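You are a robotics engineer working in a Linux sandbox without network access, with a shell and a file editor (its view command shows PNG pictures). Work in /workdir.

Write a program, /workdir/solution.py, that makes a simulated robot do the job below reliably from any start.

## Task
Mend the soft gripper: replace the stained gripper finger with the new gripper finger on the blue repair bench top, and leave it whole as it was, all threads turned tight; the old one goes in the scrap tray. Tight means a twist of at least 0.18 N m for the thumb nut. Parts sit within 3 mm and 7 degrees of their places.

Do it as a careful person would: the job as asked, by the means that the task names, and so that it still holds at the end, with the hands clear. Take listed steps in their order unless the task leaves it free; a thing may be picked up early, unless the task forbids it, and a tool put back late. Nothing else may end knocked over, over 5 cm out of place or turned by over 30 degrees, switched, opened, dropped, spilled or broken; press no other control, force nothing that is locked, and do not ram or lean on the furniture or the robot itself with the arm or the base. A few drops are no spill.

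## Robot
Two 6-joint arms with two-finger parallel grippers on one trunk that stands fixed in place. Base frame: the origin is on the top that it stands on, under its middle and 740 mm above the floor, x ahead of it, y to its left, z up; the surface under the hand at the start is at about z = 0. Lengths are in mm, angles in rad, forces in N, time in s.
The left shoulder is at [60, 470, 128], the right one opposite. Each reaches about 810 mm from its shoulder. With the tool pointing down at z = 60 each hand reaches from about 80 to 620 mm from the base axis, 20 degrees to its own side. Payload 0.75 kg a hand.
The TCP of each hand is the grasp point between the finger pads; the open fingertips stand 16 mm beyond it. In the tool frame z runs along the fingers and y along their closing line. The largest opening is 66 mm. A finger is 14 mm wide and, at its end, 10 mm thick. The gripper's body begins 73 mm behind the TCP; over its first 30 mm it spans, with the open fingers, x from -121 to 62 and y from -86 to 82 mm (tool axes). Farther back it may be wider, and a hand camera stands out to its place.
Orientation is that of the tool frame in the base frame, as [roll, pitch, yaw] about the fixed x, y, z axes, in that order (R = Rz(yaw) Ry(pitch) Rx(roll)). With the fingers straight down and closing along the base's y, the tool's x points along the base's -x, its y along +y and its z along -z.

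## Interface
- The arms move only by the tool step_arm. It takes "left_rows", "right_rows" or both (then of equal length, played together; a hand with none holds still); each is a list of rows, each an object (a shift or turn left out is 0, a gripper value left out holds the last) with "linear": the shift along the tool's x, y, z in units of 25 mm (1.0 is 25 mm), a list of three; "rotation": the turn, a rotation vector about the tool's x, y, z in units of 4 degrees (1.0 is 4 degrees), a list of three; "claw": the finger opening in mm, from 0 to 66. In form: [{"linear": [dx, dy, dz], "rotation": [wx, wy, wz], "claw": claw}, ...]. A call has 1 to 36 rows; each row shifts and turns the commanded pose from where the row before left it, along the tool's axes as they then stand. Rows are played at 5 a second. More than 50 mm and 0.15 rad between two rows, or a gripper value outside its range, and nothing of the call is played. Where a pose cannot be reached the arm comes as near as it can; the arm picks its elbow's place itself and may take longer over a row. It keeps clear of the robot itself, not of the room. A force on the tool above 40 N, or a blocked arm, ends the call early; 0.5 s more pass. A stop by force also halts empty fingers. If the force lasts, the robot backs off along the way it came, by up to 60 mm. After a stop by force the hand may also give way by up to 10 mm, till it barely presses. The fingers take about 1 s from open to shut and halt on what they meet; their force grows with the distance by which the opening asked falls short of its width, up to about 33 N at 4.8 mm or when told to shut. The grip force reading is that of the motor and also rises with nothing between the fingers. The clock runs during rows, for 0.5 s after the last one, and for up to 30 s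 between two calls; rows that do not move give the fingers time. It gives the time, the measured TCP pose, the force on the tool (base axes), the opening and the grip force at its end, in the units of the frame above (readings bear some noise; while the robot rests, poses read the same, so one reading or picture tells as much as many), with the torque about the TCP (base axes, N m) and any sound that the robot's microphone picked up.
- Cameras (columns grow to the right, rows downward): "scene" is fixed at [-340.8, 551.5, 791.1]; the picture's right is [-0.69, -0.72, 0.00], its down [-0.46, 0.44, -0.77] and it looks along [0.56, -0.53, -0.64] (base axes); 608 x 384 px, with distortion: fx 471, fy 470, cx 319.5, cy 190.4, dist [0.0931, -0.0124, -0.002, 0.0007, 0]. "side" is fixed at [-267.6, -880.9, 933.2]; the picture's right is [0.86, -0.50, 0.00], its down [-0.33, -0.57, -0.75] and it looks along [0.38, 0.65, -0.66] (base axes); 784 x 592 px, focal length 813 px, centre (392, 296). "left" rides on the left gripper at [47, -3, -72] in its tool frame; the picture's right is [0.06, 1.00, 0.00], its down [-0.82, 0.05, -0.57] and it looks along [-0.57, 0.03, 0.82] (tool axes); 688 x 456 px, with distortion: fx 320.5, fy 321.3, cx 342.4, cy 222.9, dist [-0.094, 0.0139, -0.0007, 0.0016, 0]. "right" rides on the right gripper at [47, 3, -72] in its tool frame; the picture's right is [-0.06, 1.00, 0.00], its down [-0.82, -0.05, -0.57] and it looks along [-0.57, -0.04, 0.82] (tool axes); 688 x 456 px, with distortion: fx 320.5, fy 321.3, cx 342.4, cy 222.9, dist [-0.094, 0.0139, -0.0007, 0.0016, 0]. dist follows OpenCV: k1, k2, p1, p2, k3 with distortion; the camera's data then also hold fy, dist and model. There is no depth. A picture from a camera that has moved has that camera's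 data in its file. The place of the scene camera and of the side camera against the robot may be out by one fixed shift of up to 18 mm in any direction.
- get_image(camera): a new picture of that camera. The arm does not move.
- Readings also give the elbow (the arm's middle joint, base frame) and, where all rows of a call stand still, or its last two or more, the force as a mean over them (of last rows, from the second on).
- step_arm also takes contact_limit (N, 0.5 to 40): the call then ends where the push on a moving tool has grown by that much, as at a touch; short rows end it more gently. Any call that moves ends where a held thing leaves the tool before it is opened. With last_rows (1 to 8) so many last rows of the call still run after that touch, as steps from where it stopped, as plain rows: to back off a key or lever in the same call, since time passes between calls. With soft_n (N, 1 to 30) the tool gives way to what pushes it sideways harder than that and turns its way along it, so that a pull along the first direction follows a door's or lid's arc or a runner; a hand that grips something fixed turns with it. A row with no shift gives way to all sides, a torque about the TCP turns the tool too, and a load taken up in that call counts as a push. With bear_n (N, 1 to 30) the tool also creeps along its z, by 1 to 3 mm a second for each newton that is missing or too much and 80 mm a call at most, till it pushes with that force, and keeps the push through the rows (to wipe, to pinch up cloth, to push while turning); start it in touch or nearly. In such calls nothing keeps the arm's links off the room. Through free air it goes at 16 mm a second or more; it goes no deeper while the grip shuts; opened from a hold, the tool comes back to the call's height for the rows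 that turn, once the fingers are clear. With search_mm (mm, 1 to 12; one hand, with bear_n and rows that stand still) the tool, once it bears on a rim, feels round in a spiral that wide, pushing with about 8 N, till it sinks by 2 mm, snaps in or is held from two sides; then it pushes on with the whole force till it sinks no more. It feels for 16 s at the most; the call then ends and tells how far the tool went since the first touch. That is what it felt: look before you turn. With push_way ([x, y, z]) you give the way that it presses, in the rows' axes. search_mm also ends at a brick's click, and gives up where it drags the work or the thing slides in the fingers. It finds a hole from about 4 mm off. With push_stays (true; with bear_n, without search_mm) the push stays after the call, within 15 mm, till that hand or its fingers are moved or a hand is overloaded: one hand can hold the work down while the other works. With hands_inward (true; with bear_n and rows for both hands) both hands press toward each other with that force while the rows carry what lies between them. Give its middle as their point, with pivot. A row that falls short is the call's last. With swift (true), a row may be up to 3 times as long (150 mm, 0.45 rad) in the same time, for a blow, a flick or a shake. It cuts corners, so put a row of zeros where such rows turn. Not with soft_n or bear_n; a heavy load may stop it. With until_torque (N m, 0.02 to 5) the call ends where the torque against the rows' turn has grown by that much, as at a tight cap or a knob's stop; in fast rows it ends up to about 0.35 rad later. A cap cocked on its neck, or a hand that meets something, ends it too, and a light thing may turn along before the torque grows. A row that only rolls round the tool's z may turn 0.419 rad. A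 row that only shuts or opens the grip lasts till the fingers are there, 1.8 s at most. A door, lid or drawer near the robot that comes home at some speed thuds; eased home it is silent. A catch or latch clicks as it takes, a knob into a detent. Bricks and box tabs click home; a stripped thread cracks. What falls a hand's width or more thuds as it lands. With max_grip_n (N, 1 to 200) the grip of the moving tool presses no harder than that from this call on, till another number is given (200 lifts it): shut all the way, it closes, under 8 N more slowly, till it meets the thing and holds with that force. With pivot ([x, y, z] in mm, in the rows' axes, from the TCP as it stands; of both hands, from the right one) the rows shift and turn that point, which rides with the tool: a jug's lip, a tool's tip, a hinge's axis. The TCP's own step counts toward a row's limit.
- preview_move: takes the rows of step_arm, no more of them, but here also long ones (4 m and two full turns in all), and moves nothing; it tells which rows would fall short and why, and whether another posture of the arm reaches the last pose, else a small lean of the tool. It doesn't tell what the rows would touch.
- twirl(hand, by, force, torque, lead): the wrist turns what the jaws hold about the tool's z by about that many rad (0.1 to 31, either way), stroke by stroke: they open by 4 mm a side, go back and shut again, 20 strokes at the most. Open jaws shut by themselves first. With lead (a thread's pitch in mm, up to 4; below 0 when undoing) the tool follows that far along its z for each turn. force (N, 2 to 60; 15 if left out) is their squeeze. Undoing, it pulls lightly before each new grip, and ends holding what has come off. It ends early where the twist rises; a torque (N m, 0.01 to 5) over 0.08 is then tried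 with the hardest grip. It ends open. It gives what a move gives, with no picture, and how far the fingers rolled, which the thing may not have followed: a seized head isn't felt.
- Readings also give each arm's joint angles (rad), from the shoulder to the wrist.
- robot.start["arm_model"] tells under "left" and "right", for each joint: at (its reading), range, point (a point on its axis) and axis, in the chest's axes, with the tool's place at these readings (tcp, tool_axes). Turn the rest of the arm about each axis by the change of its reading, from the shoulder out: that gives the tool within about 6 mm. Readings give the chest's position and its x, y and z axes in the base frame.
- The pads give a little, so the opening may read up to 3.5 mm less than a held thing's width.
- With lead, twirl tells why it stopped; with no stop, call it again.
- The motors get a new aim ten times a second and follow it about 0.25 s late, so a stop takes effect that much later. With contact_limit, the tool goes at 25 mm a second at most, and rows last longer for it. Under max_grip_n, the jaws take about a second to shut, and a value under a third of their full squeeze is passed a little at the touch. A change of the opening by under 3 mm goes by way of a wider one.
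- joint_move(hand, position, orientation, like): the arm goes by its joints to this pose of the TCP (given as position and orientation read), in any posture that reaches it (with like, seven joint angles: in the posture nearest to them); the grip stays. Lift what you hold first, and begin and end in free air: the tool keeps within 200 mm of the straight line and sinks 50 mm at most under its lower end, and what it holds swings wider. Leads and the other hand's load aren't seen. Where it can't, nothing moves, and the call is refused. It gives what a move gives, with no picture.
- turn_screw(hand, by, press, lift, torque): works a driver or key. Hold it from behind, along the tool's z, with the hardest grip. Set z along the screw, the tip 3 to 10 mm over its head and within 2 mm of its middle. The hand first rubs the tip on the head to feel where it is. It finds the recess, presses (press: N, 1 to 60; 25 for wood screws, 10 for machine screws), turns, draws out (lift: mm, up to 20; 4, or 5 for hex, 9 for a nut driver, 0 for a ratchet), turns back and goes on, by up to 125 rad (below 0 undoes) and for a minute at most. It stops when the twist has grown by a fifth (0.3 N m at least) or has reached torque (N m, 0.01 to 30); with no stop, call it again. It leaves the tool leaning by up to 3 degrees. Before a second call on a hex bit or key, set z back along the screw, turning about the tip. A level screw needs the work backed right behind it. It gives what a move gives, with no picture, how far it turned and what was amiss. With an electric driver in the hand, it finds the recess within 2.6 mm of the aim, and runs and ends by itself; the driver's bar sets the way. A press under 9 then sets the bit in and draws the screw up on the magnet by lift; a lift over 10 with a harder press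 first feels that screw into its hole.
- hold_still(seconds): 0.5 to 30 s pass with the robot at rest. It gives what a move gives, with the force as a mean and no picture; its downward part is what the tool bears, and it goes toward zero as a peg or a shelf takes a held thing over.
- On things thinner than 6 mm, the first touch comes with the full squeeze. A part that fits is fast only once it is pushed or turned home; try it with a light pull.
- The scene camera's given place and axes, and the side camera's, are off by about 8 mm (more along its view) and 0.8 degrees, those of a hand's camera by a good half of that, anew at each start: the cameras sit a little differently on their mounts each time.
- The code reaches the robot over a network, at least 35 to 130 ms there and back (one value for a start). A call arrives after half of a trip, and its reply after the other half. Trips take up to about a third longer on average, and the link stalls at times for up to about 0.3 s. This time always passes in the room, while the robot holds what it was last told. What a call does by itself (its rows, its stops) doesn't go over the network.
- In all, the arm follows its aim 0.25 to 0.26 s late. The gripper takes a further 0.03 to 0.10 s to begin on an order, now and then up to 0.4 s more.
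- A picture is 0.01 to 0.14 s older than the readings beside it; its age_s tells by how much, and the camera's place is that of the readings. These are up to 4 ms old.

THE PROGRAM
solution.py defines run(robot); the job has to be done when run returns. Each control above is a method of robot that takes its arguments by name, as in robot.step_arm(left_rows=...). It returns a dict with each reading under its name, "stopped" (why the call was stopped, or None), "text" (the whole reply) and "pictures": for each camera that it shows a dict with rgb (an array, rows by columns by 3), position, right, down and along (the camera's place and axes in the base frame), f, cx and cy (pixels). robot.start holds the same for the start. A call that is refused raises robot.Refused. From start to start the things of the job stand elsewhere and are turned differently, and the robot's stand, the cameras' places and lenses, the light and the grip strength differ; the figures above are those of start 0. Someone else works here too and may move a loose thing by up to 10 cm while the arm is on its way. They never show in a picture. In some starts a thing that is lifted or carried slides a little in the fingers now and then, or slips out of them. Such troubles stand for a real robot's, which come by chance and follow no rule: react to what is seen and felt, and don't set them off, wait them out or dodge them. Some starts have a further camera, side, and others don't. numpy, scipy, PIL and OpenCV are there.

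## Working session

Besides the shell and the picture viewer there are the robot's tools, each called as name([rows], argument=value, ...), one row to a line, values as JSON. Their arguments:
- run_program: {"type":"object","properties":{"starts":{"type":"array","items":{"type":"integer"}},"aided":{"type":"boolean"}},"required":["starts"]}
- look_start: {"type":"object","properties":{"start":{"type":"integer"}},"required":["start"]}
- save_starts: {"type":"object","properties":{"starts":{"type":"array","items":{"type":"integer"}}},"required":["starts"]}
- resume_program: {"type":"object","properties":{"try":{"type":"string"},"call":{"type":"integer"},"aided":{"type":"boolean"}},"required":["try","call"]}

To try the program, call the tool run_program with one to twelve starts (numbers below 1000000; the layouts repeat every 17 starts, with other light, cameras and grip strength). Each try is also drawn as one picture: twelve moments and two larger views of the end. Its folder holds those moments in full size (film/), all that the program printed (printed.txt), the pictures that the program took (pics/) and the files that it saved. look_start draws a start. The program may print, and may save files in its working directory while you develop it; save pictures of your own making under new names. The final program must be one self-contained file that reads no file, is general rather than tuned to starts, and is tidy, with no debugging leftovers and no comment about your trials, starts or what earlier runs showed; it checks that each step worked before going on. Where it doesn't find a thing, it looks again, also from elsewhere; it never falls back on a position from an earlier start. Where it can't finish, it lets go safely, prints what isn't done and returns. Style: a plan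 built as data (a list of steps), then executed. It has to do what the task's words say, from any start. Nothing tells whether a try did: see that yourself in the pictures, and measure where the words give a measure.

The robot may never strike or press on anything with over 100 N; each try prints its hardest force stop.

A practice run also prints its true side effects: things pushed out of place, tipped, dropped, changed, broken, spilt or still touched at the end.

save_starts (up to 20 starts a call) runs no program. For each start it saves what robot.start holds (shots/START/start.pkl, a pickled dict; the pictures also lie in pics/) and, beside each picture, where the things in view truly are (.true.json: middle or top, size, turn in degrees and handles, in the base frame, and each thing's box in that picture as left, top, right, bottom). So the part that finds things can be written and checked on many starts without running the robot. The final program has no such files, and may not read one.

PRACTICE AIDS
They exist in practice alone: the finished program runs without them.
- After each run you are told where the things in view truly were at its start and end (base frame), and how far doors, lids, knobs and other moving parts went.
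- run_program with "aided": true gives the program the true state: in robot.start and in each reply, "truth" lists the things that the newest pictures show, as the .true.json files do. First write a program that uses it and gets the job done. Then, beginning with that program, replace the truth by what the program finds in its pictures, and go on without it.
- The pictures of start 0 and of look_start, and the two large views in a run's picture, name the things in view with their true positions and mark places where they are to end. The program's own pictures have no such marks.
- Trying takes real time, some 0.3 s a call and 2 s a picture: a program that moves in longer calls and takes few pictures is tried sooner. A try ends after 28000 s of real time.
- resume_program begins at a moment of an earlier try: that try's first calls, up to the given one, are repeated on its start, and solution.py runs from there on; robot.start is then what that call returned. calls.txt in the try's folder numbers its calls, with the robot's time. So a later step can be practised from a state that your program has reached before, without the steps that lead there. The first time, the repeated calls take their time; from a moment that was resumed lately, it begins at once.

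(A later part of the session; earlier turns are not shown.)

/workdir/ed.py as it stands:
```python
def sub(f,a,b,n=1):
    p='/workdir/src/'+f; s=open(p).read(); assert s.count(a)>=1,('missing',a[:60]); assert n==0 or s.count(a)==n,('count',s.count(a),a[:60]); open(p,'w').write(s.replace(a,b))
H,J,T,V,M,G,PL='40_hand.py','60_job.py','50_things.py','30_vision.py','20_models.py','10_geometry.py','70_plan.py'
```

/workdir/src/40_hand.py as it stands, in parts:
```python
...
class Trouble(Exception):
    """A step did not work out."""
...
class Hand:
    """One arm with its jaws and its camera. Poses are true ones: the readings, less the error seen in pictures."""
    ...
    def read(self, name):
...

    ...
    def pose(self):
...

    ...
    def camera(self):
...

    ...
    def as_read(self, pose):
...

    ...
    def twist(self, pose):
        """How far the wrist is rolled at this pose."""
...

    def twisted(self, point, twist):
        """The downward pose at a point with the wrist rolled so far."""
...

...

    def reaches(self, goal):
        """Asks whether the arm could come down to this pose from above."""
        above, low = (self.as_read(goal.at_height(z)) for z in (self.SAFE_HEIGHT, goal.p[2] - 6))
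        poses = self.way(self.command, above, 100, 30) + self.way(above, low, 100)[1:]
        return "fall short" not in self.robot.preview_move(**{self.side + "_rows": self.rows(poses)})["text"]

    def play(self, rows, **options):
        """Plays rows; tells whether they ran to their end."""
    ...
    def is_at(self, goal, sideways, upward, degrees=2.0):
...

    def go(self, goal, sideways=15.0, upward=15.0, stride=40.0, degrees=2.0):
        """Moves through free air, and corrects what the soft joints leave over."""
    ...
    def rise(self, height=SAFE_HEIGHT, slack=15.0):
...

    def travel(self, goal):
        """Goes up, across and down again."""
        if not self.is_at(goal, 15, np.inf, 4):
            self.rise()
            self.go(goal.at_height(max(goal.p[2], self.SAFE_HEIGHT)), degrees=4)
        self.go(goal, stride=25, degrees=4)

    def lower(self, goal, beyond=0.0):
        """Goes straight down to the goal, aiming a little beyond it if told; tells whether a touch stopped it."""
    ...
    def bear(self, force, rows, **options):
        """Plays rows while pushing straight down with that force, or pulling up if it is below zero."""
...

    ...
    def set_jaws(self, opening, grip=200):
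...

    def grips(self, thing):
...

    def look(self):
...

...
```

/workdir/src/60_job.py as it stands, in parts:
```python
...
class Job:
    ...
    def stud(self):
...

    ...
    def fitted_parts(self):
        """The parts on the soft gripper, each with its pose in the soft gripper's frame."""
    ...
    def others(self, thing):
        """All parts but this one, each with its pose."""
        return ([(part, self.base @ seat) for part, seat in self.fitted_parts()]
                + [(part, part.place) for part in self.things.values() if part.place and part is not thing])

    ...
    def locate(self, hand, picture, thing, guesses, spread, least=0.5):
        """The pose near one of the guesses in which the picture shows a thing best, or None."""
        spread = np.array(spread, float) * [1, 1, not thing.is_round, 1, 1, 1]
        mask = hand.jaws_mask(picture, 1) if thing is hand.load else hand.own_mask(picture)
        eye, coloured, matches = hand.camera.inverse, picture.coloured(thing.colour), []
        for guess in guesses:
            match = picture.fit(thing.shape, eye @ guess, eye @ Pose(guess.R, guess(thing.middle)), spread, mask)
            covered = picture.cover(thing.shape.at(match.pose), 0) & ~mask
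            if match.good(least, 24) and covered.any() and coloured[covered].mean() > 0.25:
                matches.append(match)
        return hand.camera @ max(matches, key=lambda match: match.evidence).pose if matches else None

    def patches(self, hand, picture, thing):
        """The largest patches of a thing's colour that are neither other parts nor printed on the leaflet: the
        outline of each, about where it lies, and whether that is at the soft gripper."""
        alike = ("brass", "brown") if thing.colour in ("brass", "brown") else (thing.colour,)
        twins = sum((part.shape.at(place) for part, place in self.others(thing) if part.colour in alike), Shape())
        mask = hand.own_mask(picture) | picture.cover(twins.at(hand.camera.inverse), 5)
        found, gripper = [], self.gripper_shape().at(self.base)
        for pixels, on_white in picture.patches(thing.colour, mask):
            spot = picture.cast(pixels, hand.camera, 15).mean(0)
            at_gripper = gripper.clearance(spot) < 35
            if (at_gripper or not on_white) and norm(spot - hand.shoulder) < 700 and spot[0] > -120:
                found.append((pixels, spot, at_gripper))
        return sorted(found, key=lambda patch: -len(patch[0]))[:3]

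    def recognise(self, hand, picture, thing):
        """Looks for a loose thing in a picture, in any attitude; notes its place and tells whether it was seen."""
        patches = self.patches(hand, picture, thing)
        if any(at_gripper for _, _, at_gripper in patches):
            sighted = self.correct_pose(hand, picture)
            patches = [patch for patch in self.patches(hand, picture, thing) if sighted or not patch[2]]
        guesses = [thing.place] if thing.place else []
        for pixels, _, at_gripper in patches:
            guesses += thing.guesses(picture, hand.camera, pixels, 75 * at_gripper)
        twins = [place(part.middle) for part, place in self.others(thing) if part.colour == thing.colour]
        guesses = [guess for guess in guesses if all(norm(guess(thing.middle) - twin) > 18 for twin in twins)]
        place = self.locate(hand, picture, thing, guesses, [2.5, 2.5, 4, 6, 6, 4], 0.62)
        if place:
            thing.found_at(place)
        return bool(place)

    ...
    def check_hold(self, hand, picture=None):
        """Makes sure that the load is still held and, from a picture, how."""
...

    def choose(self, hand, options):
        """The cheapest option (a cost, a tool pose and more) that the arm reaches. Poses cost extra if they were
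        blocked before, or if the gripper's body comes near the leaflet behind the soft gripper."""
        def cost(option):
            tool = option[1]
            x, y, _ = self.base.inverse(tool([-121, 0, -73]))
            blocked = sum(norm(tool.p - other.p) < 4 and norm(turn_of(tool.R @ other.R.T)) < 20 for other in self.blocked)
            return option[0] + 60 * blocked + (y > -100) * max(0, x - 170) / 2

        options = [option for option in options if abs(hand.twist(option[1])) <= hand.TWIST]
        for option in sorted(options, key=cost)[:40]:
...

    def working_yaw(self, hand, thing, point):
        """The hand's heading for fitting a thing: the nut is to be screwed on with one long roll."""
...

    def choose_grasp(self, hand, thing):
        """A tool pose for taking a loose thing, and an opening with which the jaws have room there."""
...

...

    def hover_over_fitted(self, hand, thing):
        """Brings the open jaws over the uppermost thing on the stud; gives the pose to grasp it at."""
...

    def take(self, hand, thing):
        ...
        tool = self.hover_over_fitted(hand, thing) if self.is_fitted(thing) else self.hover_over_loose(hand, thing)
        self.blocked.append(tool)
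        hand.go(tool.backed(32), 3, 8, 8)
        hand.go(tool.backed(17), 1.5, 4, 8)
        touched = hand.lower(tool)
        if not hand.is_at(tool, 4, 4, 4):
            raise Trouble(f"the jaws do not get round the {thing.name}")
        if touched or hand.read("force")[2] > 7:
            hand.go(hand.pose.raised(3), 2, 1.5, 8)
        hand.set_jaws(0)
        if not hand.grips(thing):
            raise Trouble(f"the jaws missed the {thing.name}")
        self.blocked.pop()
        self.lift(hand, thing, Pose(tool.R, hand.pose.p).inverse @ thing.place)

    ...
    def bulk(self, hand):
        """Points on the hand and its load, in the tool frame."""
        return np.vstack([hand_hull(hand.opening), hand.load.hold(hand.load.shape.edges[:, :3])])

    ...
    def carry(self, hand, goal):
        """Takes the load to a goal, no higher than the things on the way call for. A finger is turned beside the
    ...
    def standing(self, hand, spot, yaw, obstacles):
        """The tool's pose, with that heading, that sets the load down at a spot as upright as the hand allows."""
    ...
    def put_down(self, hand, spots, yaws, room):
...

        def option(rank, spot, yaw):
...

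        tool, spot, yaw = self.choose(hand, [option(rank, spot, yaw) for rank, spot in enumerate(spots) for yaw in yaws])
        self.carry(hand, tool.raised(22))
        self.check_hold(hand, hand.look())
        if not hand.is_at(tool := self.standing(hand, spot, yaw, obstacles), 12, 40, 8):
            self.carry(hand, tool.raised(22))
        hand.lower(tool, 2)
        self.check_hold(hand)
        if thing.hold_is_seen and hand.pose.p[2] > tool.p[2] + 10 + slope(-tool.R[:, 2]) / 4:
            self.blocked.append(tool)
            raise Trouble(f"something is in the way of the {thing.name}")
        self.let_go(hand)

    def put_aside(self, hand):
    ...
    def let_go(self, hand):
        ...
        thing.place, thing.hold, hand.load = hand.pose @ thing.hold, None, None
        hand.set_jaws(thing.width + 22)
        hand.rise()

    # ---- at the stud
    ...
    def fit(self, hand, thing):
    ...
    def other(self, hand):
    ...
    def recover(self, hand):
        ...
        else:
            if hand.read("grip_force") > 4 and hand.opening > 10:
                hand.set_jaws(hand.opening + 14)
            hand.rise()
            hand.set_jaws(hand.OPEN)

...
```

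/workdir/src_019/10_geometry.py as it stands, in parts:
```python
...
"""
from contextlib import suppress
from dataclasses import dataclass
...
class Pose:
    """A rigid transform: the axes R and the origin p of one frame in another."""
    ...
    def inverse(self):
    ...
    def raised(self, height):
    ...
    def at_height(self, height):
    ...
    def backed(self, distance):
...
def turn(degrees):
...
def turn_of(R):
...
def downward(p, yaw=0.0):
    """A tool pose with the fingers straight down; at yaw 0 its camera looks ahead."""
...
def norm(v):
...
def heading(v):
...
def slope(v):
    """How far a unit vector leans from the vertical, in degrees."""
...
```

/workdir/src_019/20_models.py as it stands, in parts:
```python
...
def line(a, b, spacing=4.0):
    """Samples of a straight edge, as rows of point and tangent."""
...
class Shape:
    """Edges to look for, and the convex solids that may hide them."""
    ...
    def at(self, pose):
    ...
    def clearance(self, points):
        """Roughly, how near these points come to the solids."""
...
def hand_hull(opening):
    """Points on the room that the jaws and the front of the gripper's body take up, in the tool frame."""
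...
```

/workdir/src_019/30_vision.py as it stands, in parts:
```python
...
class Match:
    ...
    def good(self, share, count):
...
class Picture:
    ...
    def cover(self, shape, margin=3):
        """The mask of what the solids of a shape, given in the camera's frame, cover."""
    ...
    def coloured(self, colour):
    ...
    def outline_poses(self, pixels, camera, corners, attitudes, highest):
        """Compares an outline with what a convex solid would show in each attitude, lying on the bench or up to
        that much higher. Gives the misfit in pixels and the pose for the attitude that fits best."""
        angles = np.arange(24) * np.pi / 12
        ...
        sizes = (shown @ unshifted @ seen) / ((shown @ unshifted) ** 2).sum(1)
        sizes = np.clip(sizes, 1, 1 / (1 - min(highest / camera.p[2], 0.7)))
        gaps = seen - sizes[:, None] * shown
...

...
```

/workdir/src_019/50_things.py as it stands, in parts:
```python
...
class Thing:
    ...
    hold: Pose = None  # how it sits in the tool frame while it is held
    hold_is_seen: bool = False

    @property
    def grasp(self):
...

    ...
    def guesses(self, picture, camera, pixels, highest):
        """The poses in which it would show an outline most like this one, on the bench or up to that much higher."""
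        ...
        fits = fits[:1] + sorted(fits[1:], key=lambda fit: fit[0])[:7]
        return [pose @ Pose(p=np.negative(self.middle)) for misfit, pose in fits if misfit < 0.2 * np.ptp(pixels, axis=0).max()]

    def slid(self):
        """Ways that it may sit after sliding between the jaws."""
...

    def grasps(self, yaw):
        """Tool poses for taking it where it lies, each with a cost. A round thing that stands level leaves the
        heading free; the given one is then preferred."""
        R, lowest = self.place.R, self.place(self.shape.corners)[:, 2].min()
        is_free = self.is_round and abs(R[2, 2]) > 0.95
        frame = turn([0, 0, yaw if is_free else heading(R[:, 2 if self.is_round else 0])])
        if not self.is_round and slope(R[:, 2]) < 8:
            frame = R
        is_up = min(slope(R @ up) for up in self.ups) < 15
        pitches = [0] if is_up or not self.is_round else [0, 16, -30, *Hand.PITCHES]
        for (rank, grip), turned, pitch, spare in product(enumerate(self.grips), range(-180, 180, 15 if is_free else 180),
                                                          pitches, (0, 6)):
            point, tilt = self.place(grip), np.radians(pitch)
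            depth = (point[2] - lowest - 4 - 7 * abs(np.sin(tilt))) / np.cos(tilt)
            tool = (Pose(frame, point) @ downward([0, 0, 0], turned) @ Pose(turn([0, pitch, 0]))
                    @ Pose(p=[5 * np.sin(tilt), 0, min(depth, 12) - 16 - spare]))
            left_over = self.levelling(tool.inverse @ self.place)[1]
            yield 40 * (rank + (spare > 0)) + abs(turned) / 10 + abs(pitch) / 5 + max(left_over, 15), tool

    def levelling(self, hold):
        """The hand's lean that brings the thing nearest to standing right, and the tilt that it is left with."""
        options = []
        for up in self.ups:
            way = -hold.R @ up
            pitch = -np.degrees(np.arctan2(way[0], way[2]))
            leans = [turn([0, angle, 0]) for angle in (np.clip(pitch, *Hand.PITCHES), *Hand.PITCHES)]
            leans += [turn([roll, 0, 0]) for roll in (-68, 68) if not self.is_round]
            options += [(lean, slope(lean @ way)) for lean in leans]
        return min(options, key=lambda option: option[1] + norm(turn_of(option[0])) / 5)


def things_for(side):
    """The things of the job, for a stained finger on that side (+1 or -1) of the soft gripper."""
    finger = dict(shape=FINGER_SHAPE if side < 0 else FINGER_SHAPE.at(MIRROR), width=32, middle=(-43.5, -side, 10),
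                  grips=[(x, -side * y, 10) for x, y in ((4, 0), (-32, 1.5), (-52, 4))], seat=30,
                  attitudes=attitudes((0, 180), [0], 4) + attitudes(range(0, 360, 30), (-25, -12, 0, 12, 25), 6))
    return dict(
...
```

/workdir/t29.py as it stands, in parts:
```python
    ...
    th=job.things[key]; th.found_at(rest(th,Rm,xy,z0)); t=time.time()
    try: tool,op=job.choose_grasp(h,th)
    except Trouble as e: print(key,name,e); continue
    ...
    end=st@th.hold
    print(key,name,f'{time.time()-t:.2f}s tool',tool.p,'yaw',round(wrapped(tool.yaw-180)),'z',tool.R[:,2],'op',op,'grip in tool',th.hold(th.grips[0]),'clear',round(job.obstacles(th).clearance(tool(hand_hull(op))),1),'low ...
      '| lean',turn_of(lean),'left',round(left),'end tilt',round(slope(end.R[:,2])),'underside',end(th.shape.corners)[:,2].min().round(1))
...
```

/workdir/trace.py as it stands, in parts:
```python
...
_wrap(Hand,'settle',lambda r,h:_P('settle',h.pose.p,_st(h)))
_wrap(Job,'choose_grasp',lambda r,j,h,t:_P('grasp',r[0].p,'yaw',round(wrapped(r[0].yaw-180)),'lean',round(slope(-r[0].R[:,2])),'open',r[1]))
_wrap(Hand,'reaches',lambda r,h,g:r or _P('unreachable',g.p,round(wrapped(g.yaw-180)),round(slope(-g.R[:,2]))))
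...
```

View /workdir/v/a.png

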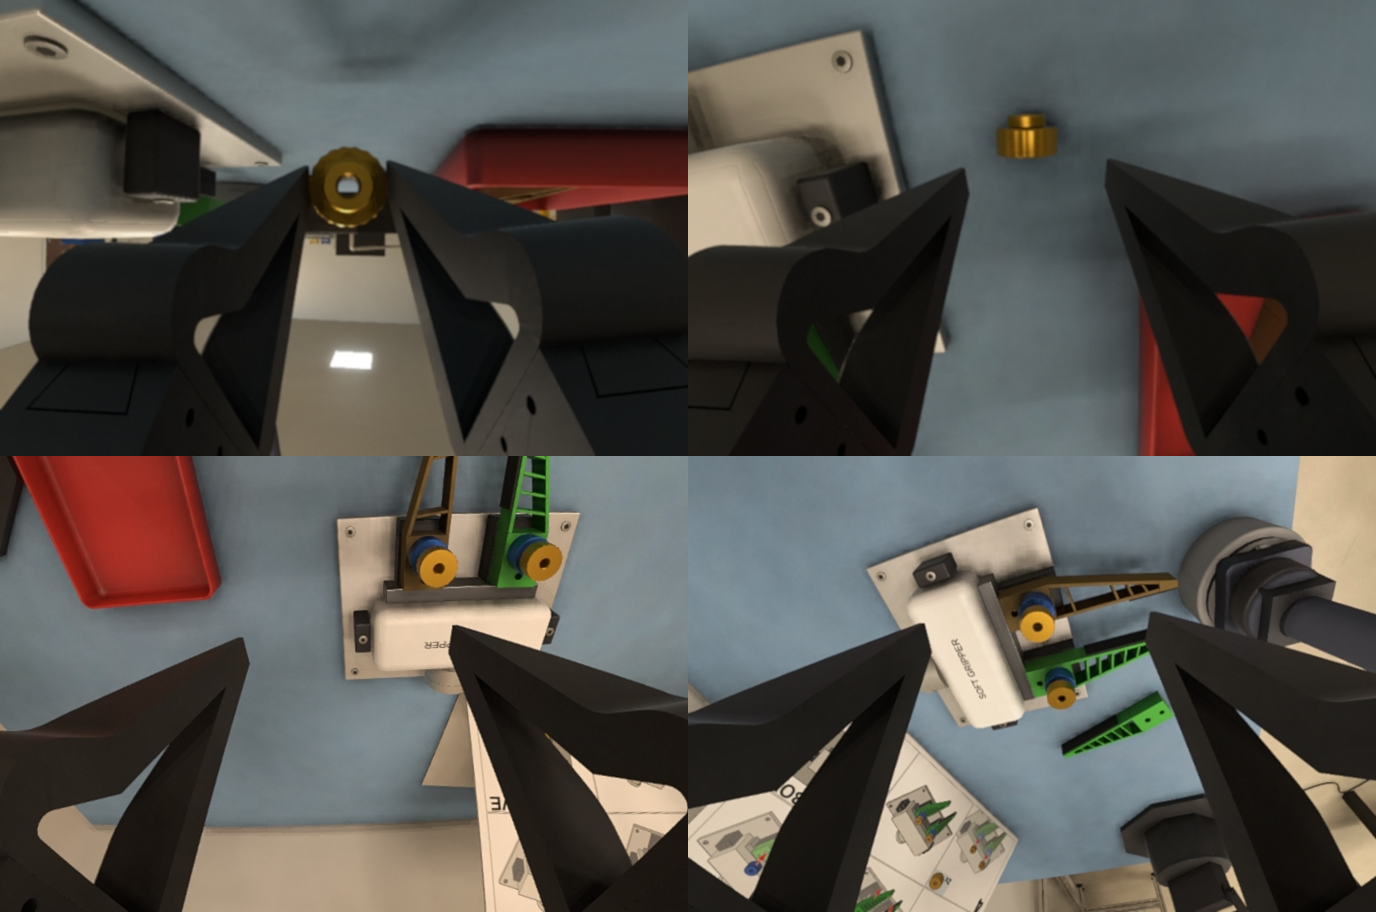

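```bash
cd /workdir && python3 - <<'EOF'
exec(open('/workdir/ed.py').read())
# vision: height tolerance
sub(V,'''        """Compares an outline with what a convex solid would show in each attitude, lying on the bench or up to
        that much higher. Gives the misfit in pixels and the pose for the attitude that fits best."""''',
'''        """Compares an outline with what a convex solid would show in each attitude, lying about on the bench or up
        to that much higher. Gives the misfit in pixels and the pose for the attitude that fits best."""''')
sub(V,"np.clip(sizes, 1, 1 / (1 - min(highest / camera.p[2], 0.7)))","np.clip(sizes, 1 / (1 + 8 / camera.p[2]), 1 / (1 - min((highest + 8) / camera.p[2], 0.7)))")
# hand
sub(H,'''    def reaches(self, goal):
        """Asks whether the arm could come down to this pose from above."""
        above, low = (self.as_read(goal.at_height(z)) for z in (self.SAFE_HEIGHT, goal.p[2] - 6))
        poses = self.way(self.command, above, 100, 30) + self.way(above, low, 100)[1:]
        return''','''    def reaches(self, goal):
        """Asks whether the arm could come down to this pose along the tool's axis, and go straight up again."""
        poses, hover = [self.command], goal.backed(65)
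        for station in (hover.at_height(self.SAFE_HEIGHT + 10), hover, goal.raised(-6),
                        goal.at_height(self.SAFE_HEIGHT + 10)):
            poses += self.way(poses[-1], self.as_read(station), 120, 40)[1:]
        return''')
sub(H,'''    def travel(self, goal):''','''    def stand_straight(self):
        """Rises, and ends any lean, which may keep the arm from rising."""
        with suppress(Trouble):
            self.rise()
        self.go(self.twisted(self.pose.p, self.twist(self.pose)), degrees=4)
        self.rise()

    def travel(self, goal):''')
# things
sub(T,'''    def slid(self):''','''    def shape_from(self, eye):
        """Its shape with the lines along which its round sides turn away from an eye, given in its own frame."""
        limbs, distance = [], norm(eye[:2])
        for corners in self.shape.solids if self.is_round else ():
            radius, low, high = norm(corners[0, :2]), corners[0, 2], corners[-1, 2]
            for side in (-1, 1) if distance > 2 * radius else ():
                x, y, _ = turn([0, 0, heading(eye) + side * np.degrees(np.arccos(radius / distance))])[:, 0] * radius
                limbs.append(line((x, y, low), (x, y, high), 1.5 * norm(eye) / distance))
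        return self.shape + Shape(limbs)

    def slid(self):''')
a=open('/workdir/src/'+T).read()
i=a.index("    def grasps(self, yaw):"); j=a.index("def things_for")
a=a[:i]+'''    def grasps(self, yaw):
        """Tool poses for taking it where it lies, each with a cost and the width between the jaws. A round thing
        that stands level leaves the heading free; the given one is then preferred."""
        R, body = self.place.R, self.place(self.shape.edges[:, :3])
        is_free = self.is_round and abs(R[2, 2]) > 0.95
        frame = turn([0, 0, yaw if is_free else heading(R[:, 2 if self.is_round else 0])])
        if not self.is_round and slope(R[:, 2]) < 8:
            frame = R
        is_up = min(slope(R @ up) for up in self.ups) < 15
        pitches = [0] if is_up or not self.is_round else [0, 16, -30, *Hand.PITCHES]
        for (rank, grip), turned, pitch in product(enumerate(self.grips), range(-180, 180, 15 if is_free else 180),
                                                   pitches):
            point, tilt = self.place(grip), np.radians(pitch)
            depth = (point[2] - body[:, 2].min() - 4 - 7 * abs(np.sin(tilt))) / np.cos(tilt)
            tool = (Pose(frame, point) @ downward([0, 0, 0], turned) @ Pose(turn([0, pitch, 0]))
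                    @ Pose(p=[5 * np.sin(tilt), 0, min(depth, 12) - 16]))
            x, y, _ = tool.inverse(body).T
            low, high = y[abs(x) < 12].min(), y[abs(x) < 12].max()
            left_over = self.levelling(tool.inverse @ self.place)[1]
            cost = 40 * rank + abs(turned) / 10 + abs(pitch) / 5 + max(left_over, 15)
            for aside, short in product((0, -5, 5) if self.is_round else [0], (0, 5)):
                yield cost + 6 * abs(aside) + 8 * short, tool @ Pose(p=[aside, (low + high) / 2, -short]), high - low

    def levelling(self, hold):
        """The hand's lean that brings the thing nearest to standing right, and the tilt that it is left with."""
        options = []
        for up in self.ups:
            way = -hold.R @ up
            pitch, roll = -np.degrees(np.arctan2(way[0], way[2])), 75 if slope(way) > 135 else 52
            leans = [turn([0, angle, 0]) for angle in (np.clip(pitch, *Hand.PITCHES), *Hand.PITCHES)]
            leans += [turn([angle, 0, 0]) for angle in (-roll, roll) if not self.is_round and slope(way) > 50]
            options += [(lean, slope(lean @ way)) for lean in leans]
        return min(options, key=lambda option: option[1] + norm(turn_of(option[0])) / 5)


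'''+a[j:]
open('/workdir/src/'+T,'w').write(a)
sub(T,"((4, 0), (-32, 1.5), (-52, 4))], seat=30,","((4, 0), (-32, 2.5), (-52, 5), (-72, 7.5))], seat=30,")
sub(T,"""        return [pose @ Pose(p=np.negative(self.middle)) for misfit, pose in fits if misfit < 0.2 * np.ptp(pixels, axis=0).max()]""",
"""        size = np.ptp(pixels, axis=0).max()
        return [pose @ Pose(p=np.negative(self.middle)) for misfit, pose in fits if misfit < 0.2 * size]""")
sub(T,"""    hold_is_seen: bool = False
""","""    hold_is_seen: bool = False
    was_dragged: bool = False
""")
# job
sub(J,"""            match = picture.fit(thing.shape, eye @ guess, eye @ Pose(guess.R, guess(thing.middle)), spread, mask)
            covered = picture.cover(thing.shape.at(match.pose), 0) & ~mask
            if match.good(least, 24) and covered.any() and coloured[covered].mean() > 0.25:
                matches.append(match)
""","""            match = picture.fit(thing.shape_from(guess.inverse(hand.camera.p)), eye @ guess,
                                eye @ Pose(guess.R, guess(thing.middle)), spread, mask)
            covered = picture.cover(thing.shape.at(match.pose), 0) & ~mask
            if (match.good(least, 24) and covered.any() and coloured[covered].mean() > 0.25
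                    and (thing is hand.load or others.clearance(hand.camera(match.pose(thing.middle))) > -4)):
                matches.append(match)
""")
sub(J,"""        eye, coloured, matches = hand.camera.inverse, picture.coloured(thing.colour), []
""","""        eye, coloured, matches = hand.camera.inverse, picture.coloured(thing.colour), []
        others = self.obstacles(thing)
""")
sub(J,"""        return ([(part, self.base @ seat) for part, seat in self.fitted_parts()]
""","""        return ([(part, self.base @ seat) for part, seat in self.fitted_parts()]
""")
sub(J,"""alike = ("brass", "brown") if thing.colour in ("brass", "brown") else (thing.colour,)""","""alike = ("brass", "brown") if thing.colour == "brown" else (thing.colour,)""")
sub(J,"""        guesses = [thing.place] if thing.place else []
        for pixels, _, at_gripper in patches:
            guesses += thing.guesses(picture, hand.camera, pixels, 75 * at_gripper)
""","""        guesses = [thing.place] if thing.place else []
        for pixels, _, at_gripper in patches:
            guesses += thing.guesses(picture, hand.camera, pixels, 75 * at_gripper)
        if any(at_gripper for _, _, at_gripper in patches):
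            guesses.append(self.stud.raised(thing.seat + 3))
""")
sub(J,"[2.5, 2.5, 4, 6, 6, 4], 0.62)","[3, 3, 4, 6, 6, 5], 0.62)")
sub(J,"""            at_gripper = gripper.clearance(spot) < 35
""","""            at_gripper = gripper.clearance(np.linspace(spot, hand.camera.p, 20)[:8]) < 35
""")
a=open('/workdir/src/'+J).read()
i=a.index("    def choose_grasp("); j=a.index("    def hover_over_fitted")
a=a[:i]+'''    def choose_grasp(self, hand, thing, loyalty=0.0):
        """A tool pose for taking a loose thing, the jaws' opening, and how much room they have there. Loyalty is
        the cost of each degree that the hand would have to turn."""
        obstacles, options = self.obstacles(thing), []
        for cost, tool, width in thing.grasps(self.working_yaw(hand, thing, thing.place(thing.middle))):
            cost += loyalty * norm(turn_of(tool.R @ hand.pose.R.T))
            for spare in (20, 12, 7):
                room = obstacles.clearance(tool(hand_hull(width + spare)))
                options.append((cost + 200 / spare + 40 * max(0, 3 - room), tool, width + spare, room))
                if room > 3:
                    break
        return self.choose(hand, options)

    def hover_over_loose(self, hand, thing):
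        """Brings the open jaws over a loose thing and looks again from close by; gives the pose to grasp it at."""
        tool, opening, room = self.choose_grasp(hand, thing)
        for _ in range(4):
            with self.trying(tool):
                hand.set_jaws(opening)
                hand.travel(tool.backed(55))
                if not self.recognise(hand, hand.look(), thing):
                    raise Trouble(f"the {thing.name} is not seen from close by")
            tool, opening, room = self.choose_grasp(hand, thing, 0.6)
            if room < 0 and not thing.was_dragged:
                self.drag_clear(hand, thing)
                raise Trouble(f"the jaws had no room round the {thing.name}")
            if hand.is_at(tool.backed(55), 20, 20, 18):
                thing.was_dragged = False
                if abs(opening - hand.opening) > 1.5:
                    hand.set_jaws(opening)
                return tool
        raise Trouble(f"it is not clear how the {thing.name} lies")

    def drag_clear(self, hand, thing):
        """Presses the shut jaws on a thing and draws it toward more room."""
        obstacles, hull, body = self.obstacles(thing), hand_hull(0), thing.place(thing.shape.edges[:, :3])
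        options = []
        for grip, way, yaw in product(thing.grips, range(0, 360, 30), range(0, 360, 90)):
            point, pull = thing.place(grip), self.base.R @ turn([0, 0, way]) @ [28, 0, 0]
            near = body[(norm((body - point)[:, :2]) < 16) & (body[:, 2] > point[2])]
            tool = downward([*point[:2], near[:, 2].max() + 16], self.base.yaw + yaw)
            rooms = [obstacles.clearance(np.vstack([near, tool(hull)]) + share * pull) for share in (0, 0.3, 0.6, 1)]
            options.append((10 * max(0, 1 - min(rooms)) - obstacles.clearance(point + pull), tool, pull))
        tool, pull = self.choose(hand, options)
        thing.was_dragged = True
        hand.travel(tool.raised(45))
        hand.set_jaws(0, 5)
        hand.go(tool.raised(10), 1.5, 4, 8)
        hand.lower(tool, 3)
        hand.bear(5, [{}] * 3 + [{"linear": (hand.pose.R.T @ pull / 14 / 25).tolist()}] * 14)

'''+a[j:]
open('/workdir/src/'+J,'w').write(a)
sub(J,"""        self.blocked.append(tool)
        hand.go(tool.backed(32), 3, 8, 8)
        hand.go(tool.backed(17), 1.5, 4, 8)
        touched = hand.lower(tool)
        if not hand.is_at(tool, 4, 4, 4):
            raise Trouble(f"the jaws do not get round the {thing.name}")
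        if touched or hand.read("force")[2] > 7:
            hand.go(hand.pose.raised(3), 2, 1.5, 8)
        hand.set_jaws(0)
        if not hand.grips(thing):
            raise Trouble(f"the jaws missed the {thing.name}")
        self.blocked.pop()
""","""        with self.trying(tool):
            hand.go(tool.backed(32), 3, 8, 8)
            hand.go(tool.backed(17), 1.5, 4, 8)
            touched = hand.lower(tool)
            if not hand.is_at(tool, 4, 4, 4):
                raise Trouble(f"the jaws do not get round the {thing.name}")
            if touched or hand.read("force")[2] > 7:
                hand.go(hand.pose.raised(3), 2, 1.5, 8)
            hand.set_jaws(0)
            if not hand.grips(thing):
                raise Trouble(f"the jaws missed the {thing.name}")
""")
sub(J,'''    def choose(self, hand, options):''','''    @contextmanager
    def trying(self, tool):
        """Keeps a tool pose in mind as blocked unless what is done there succeeds."""
        self.blocked.append(tool)
        yield
        self.blocked.pop()

    def choose(self, hand, options):''')
sub(J,"""            blocked = sum(norm(tool.p - other.p) < 4 and norm(turn_of(tool.R @ other.R.T)) < 20 for other in self.blocked)
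""","""            blocked = sum(norm(tool.p - pose.p) < 8 and norm(turn_of(tool.R @ pose.R.T)) < 20 for pose in self.blocked)
""")
sub(G,"from contextlib import suppress","from contextlib import contextmanager, suppress")
sub(J,"""        self.carry(hand, tool.raised(22))
        self.check_hold(hand, hand.look())
        if not hand.is_at(tool := self.standing(hand, spot, yaw, obstacles), 12, 40, 8):
            self.carry(hand, tool.raised(22))
        hand.lower(tool, 2)
        self.check_hold(hand)
        if thing.hold_is_seen and hand.pose.p[2] > tool.p[2] + 10 + slope(-tool.R[:, 2]) / 4:
            self.blocked.append(tool)
            raise Trouble(f"something is in the way of the {thing.name}")
        self.let_go(hand)
""","""        with self.trying(tool):
            self.carry(hand, tool.raised(22))
            self.check_hold(hand, hand.look())
            if not hand.is_at(tool := self.standing(hand, spot, yaw, obstacles), 12, 40, 8):
                self.carry(hand, tool.raised(22))
            hand.lower(tool, 2)
            self.check_hold(hand)
            if thing.hold_is_seen and hand.pose.p[2] > tool.p[2] + 10 + slope(-tool.R[:, 2]) / 4:
                raise Trouble(f"something is in the way of the {thing.name}")
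        self.let_go(hand)
""")
sub(J,"""        hand.set_jaws(thing.width + 22)
        hand.rise()
""","""        hand.set_jaws(hand.opening + 20)
        if abs(hand.pose.R[2, 1]) > 0.5:
            hand.go(hand.pose.backed(45), stride=8)
        hand.rise()
""")
sub(J,"np.vstack([hand_hull(hand.opening), hand.load","np.vstack([hand_hull(hand.opening + 20), hand.load")
sub(J,"""            if hand.read("grip_force") > 4 and hand.opening > 10:
                hand.set_jaws(hand.opening + 14)
            hand.rise()
""","""            if hand.read("grip_force") > 4:
                hand.set_jaws(hand.opening + 12)
            hand.stand_straight()
""")
EOF
sed -i "s/_wrap(Job,'choose_grasp',lambda r,j,h,t:/_wrap(Job,'choose_grasp',lambda r,j,h,t,*a:/; s/'open',r\[1\]))/'open',round(r[1]),'room',round(r[2],1)))/" trace.py; sed -i 's/try: tool,op=job/try: tool,op,room=job/' t29.py; sed -i "s/print(key,name,f'{time/print(key,name,round(room,1),f'{time/" t29.py; python3 t29.py | cut -c1-130;  python3 t28.py 020_start2 nut 523 529 540;  python3 t28.py 020_start12 nut 66 68 80
```

```text
nut up 20.3 0.30s tool [ 270. -165.   20.] yaw -147 z [ 0.  0. -1.] op 45.399548232639006 grip in tool [0. 0. 9.] clear 20.3 low 4
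nut down 3.9 2.25s tool [ 262.48 -167.5    22.68] yaw -162 z [ 0.5   0.17 -0.85] op 45.33525785289649 grip in tool [-2.65  0.   19
nut side 3.5 0.21s tool [ 270.   -171.11   22.58] yaw -90 z [-0.    0.53 -0.85] op 45.39999999999998 grip in tool [-2.65 -0.   10.
nut side2 20.7 0.14s tool [ 276.11 -165.     22.58] yaw 0 z [-0.53  0.   -0.85] op 45.39999999999998 grip in tool [-2.65  0.   10.
nut 48 22.5 0.14s tool [ 272.23 -165.     20.  ] yaw 0 z [ 0.  0. -1.] op 45.39999999999998 grip in tool [-0.    0.    6.99] clear
collar up 21.5 0.33s tool [ 270. -165.   20.] yaw 0 z [ 0.  0. -1.] op 47.39999999999998 grip in tool [ 0.  0. 13.] clear 21.5 low
collar side 3.5 0.22s tool [ 270.   -167.49   22.58] yaw -90 z [-0.    0.53 -0.85] op 47.39999999999998 grip in tool [-2.65 -0.   
collar slot -5.9 0.83s tool [194.  -5.  33.] yaw 90 z [ 0.  0. -1.] op 34.39999999999998 grip in tool [ 0.  0. 18.] clear -5.9 low
collar wedged 0.2 0.36s tool [217.25 -20.    69.03] yaw -180 z [-0.5  -0.   -0.87] op 47.39999999999999 grip in tool [7.5 0.  7.5]
old up 10.0 0.08s tool [ 84.64 -97.12  20.  ] yaw 30 z [ 0.  0. -1.] op 52.0 grip in tool [ 0.  0. 10.] clear 10.0 low 4.0 | lean 
old side 21.0 0.08s tool [  90.5 -140.    20. ] yaw 0 z [ 0.  0. -1.] op 40.0 grip in tool [0. 0. 4.] clear 21.0 low 4.0 | lean [0
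old down 31.0 0.09s tool [ 290.5 -179.    20. ] yaw 0 z [ 0.  0. -1.] op 52.0 grip in tool [ 0. -0. 10.] clear 31.0 low 4.0 | lean
new side 31.0 0.06s tool [ 290.5 -180.    20. ] yaw 0 z [ 0.  0. -1.] op 40.0 grip in tool [0. 0. 4.] clear 31.0 low 4.0 | lean [5
new down 31.0 0.06s tool [ 290.5 -179.    20. ] yaw 0 z [ 0.  0. -1.] op 52.0 grip in tool [ 0. -0. 10.] clear 31.0 low 4.0 | lean
base [161.5   -0.34   0.  ] []
523 True 1.0s 0.59/70 0.76/95 0.59/113 0.53/116 0.63/84 0.56/70 0.36/106 0.63/95
   in base [  91.85 -162.5     2.24] tilt 91.4895406069256 yaw -97.83304436205943
   true [('thumb nut', [182.0, 38.0, 72.0], 0), ('thumb nut', [273.0, -167.0, 13.0], 90)]
529 False 1.0s 0.43/65 0.57/115 0.47/97 0.49/85 0.48/113 0.41/108 0.43/69 0.42/114
   true [('thumb nut', [182.0, 38.0, 72.0], 0), ('thumb nut', [273.0, -167.0, 13.0], 90)]
540 False 1.1s 0.46/64 0.55/114 0.47/97 0.46/84 0.47/111 0.48/108 0.42/70 0.40/112
   true [('thumb nut', [182.0, 38.0, 72.0], 0), ('thumb nut', [273.0, -167.0, 13.0], 90)]
base [166.89   2.89   0.  ] []
66 True 1.6s 0.78/577 0.26/72 0.43/108 0.54/73 0.43/111 0.76/69 0.31/109 0.34/70 0.26/108 0.85/71
   in base [  0.09 -38.01  77.72] tilt 0.0 yaw 0.0
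   true [('thumb nut', [182.0, 38.0, 72.0], 0), ('thumb nut', [182.0, -38.0, 78.0], 0)]
68 True 1.6s 0.77/583 0.35/79 0.46/108 0.34/110 0.48/85 0.37/109 0.57/83 0.48/110 0.48/90 0.83/78
   in base [  0.29 -38.88  79.39] tilt 0.0 yaw 0.0
   true [('thumb nut', [182.0, 38.0, 72.0], 0), ('thumb nut', [182.0, -38.0, 78.0], 0)]
80 True 1.6s 0.76/606 0.40/74 0.55/86 0.47/86 0.40/110 0.32/110 0.55/110 0.55/114 0.90/74 0.86/75
   in base [ -0.03 -40.46  81.75] tilt 0.0 yaw 0.0
   true [('thumb nut', [182.0, 38.0, 72.0], 0), ('thumb nut', [182.0, -38.0, 78.0], 0)]
```

```bash
cd /workdir && wc -l src/*.py && cat src/50_things.py
```

```text
   92 src/10_geometry.py
  148 src/20_models.py
  203 src/30_vision.py
  243 src/40_hand.py
  127 src/50_things.py
  623 src/60_job.py
   65 src/70_plan.py
 1501 total


# ------------------------------------------------------------------------------------------------ things

UP, DOWN, LEFT, RIGHT = (0, 0, 1), (0, 0, -1), (0, 1, 0), (0, -1, 0)
GRIP_HEIGHT = 20.0  # of the TCP above the underside of what it holds


def attitudes(rolls, pitches, step):
    """Groups of rotation matrices: for each roll, every pitch and heading."""
    return [Rotation.from_euler("xyz", list(product([roll], pitches, range(0, 360, step))), degrees=True).as_matrix()
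            for roll in rolls]


@dataclass(eq=False)
class Thing:
    name: str
    shape: Shape
    colour: str
    width: float
    middle: tuple  # in its own frame, as are the next two
    grips: tuple  # points that the jaws can close on; the first is the one to work with
    ups: tuple  # the sides that may be up when it is put down
    attitudes: list  # how it may come to lie
    seat: float = 0.0  # the height of its underside on the soft gripper
    is_round: bool = False
    is_threaded: bool = False
    place: Pose = None  # where it is known to be
    lost_at: np.ndarray = None  # where to look first if its place is not known
    hold: Pose = None  # how it sits in the tool frame while it is held
    hold_is_seen: bool = False
    was_dragged: bool = False

    @property
    def grasp(self):
        """The tool's pose in the thing's frame for working with it."""
        return downward([*self.grips[0][:2], GRIP_HEIGHT])

    @property
    def is_well_held(self):
        offset = self.hold(self.grasp.p)
        return (self.hold_is_seen and (abs(offset) < [3.5 if self.is_round else 8, 3.5, 5]).all()
                and slope(-self.hold.R[:, 2]) < (4 if self.is_threaded else 8))

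    def found_at(self, pose):
        """Notes its place. The tray, and a round thing that stands almost level, are taken to stand level."""
        lean = slope(pose.R[:, 2])
        if not self.grips:
            pose = level([*pose.p[:2], 0], pose.yaw)
        if self.is_round and lean > 90 and DOWN in self.ups:
            pose, lean = pose @ Pose().turned_about(self.middle, [180, 0, 0]), 180 - lean
        if self.is_round and not 10 < lean < 170:
            pose = Pose(turn([180 * (lean > 90), 0, 0]), pose(self.middle)) @ Pose(p=np.negative(self.middle))
        self.place = pose

    def guesses(self, picture, camera, pixels, highest):
        """The poses in which it would show an outline most like this one, on the bench or up to that much higher."""
        corners = self.shape.corners - self.middle
        fits = [picture.outline_poses(pixels, camera, corners, group, height)
                for group in self.attitudes for height in sorted({0, highest})]
        fits = fits[:1] + sorted(fits[1:], key=lambda fit: fit[0])[:7]
        size = np.ptp(pixels, axis=0).max()
        return [pose @ Pose(p=np.negative(self.middle)) for misfit, pose in fits if misfit < 0.2 * size]

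    def shape_from(self, eye):
        """Its shape with the lines along which its round sides turn away from an eye, given in its own frame."""
        limbs, distance = [], norm(eye[:2])
        for corners in self.shape.solids if self.is_round else ():
            radius, low, high = norm(corners[0, :2]), corners[0, 2], corners[-1, 2]
            for side in (-1, 1) if distance > 2 * radius else ():
                x, y, _ = turn([0, 0, heading(eye) + side * np.degrees(np.arccos(radius / distance))])[:, 0] * radius
                limbs.append(line((x, y, low), (x, y, high), 1.5 * norm(eye) / distance))
        return self.shape + Shape(limbs)

    def slid(self):
        """Ways that it may sit after sliding between the jaws."""
        return [self.hold.turned_about(self.hold(self.grips[0]), [0, pitch, 0]).moved([0, 0, depth])
                for pitch, depth in ((0, 0), (0, 8), *product((-15, 15, -35, 35, -55, 55, -80, 80), [5]))]

    def grasps(self, yaw):
        """Tool poses for taking it where it lies, each with a cost and the width between the jaws. A round thing
        that stands level leaves the heading free; the given one is then preferred."""
        R, body = self.place.R, self.place(self.shape.edges[:, :3])
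        is_free = self.is_round and abs(R[2, 2]) > 0.95
        frame = turn([0, 0, yaw if is_free else heading(R[:, 2 if self.is_round else 0])])
        if not self.is_round and slope(R[:, 2]) < 8:
            frame = R
        is_up = min(slope(R @ up) for up in self.ups) < 15
        pitches = [0] if is_up or not self.is_round else [0, 16, -30, *Hand.PITCHES]
        for (rank, grip), turned, pitch in product(enumerate(self.grips), range(-180, 180, 15 if is_free else 180),
                                                   pitches):
            point, tilt = self.place(grip), np.radians(pitch)
            depth = (point[2] - body[:, 2].min() - 4 - 7 * abs(np.sin(tilt))) / np.cos(tilt)
            tool = (Pose(frame, point) @ downward([0, 0, 0], turned) @ Pose(turn([0, pitch, 0]))
                    @ Pose(p=[5 * np.sin(tilt), 0, min(depth, 12) - 16]))
            x, y, _ = tool.inverse(body).T
            low, high = y[abs(x) < 12].min(), y[abs(x) < 12].max()
            left_over = self.levelling(tool.inverse @ self.place)[1]
            cost = 40 * rank + abs(turned) / 10 + abs(pitch) / 5 + max(left_over, 15)
            for aside, short in product((0, -5, 5) if self.is_round else [0], (0, 5)):
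                yield cost + 6 * abs(aside) + 8 * short, tool @ Pose(p=[aside, (low + high) / 2, -short]), high - low

    def levelling(self, hold):
        """The hand's lean that brings the thing nearest to standing right, and the tilt that it is left with."""
        options = []
        for up in self.ups:
            way = -hold.R @ up
            pitch, roll = -np.degrees(np.arctan2(way[0], way[2])), 75 if slope(way) > 135 else 52
            leans = [turn([0, angle, 0]) for angle in (np.clip(pitch, *Hand.PITCHES), *Hand.PITCHES)]
            leans += [turn([angle, 0, 0]) for angle in (-roll, roll) if not self.is_round and slope(way) > 50]
            options += [(lean, slope(lean @ way)) for lean in leans]
        return min(options, key=lambda option: option[1] + norm(turn_of(option[0])) / 5)


def things_for(side):
    """The things of the job, for a stained finger on that side (+1 or -1) of the soft gripper."""
    finger = dict(shape=FINGER_SHAPE if side < 0 else FINGER_SHAPE.at(MIRROR), width=32, middle=(-43.5, -side, 10),
                  grips=[(x, -side * y, 10) for x, y in ((4, 0), (-32, 2.5), (-52, 5), (-72, 7.5))], seat=30,
                  attitudes=attitudes((0, 180), [0], 4) + attitudes(range(0, 360, 30), (-25, -12, 0, 12, 25), 6))
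    return dict(
        nut=Thing("thumb nut", NUT_SHAPE, "brass", 26, (0, 0, 8), [(0, 0, 11)], [UP],
                  attitudes((0, 180, 90, 48, 25, 70, 115, 135, 155), [0], 10), 64, is_round=True, is_threaded=True),
        collar=Thing("collar", COLLAR_SHAPE, "blue", 28, (0, 0, 7), [(0, 0, 7)], [UP, DOWN],
                     attitudes((0, 90, 18, 36, 54, 72), [0], 10), 50, is_round=True),
        old=Thing("stained finger", colour="brown", ups=[UP, DOWN, LEFT, RIGHT], **finger),
        new=Thing("new finger", colour="green", ups=[UP], **finger),
        tray=Thing("scrap tray", TRAY_SHAPE, "red", 130, (0, 0, 15), [], [UP], attitudes([0], [0], 3)))
```

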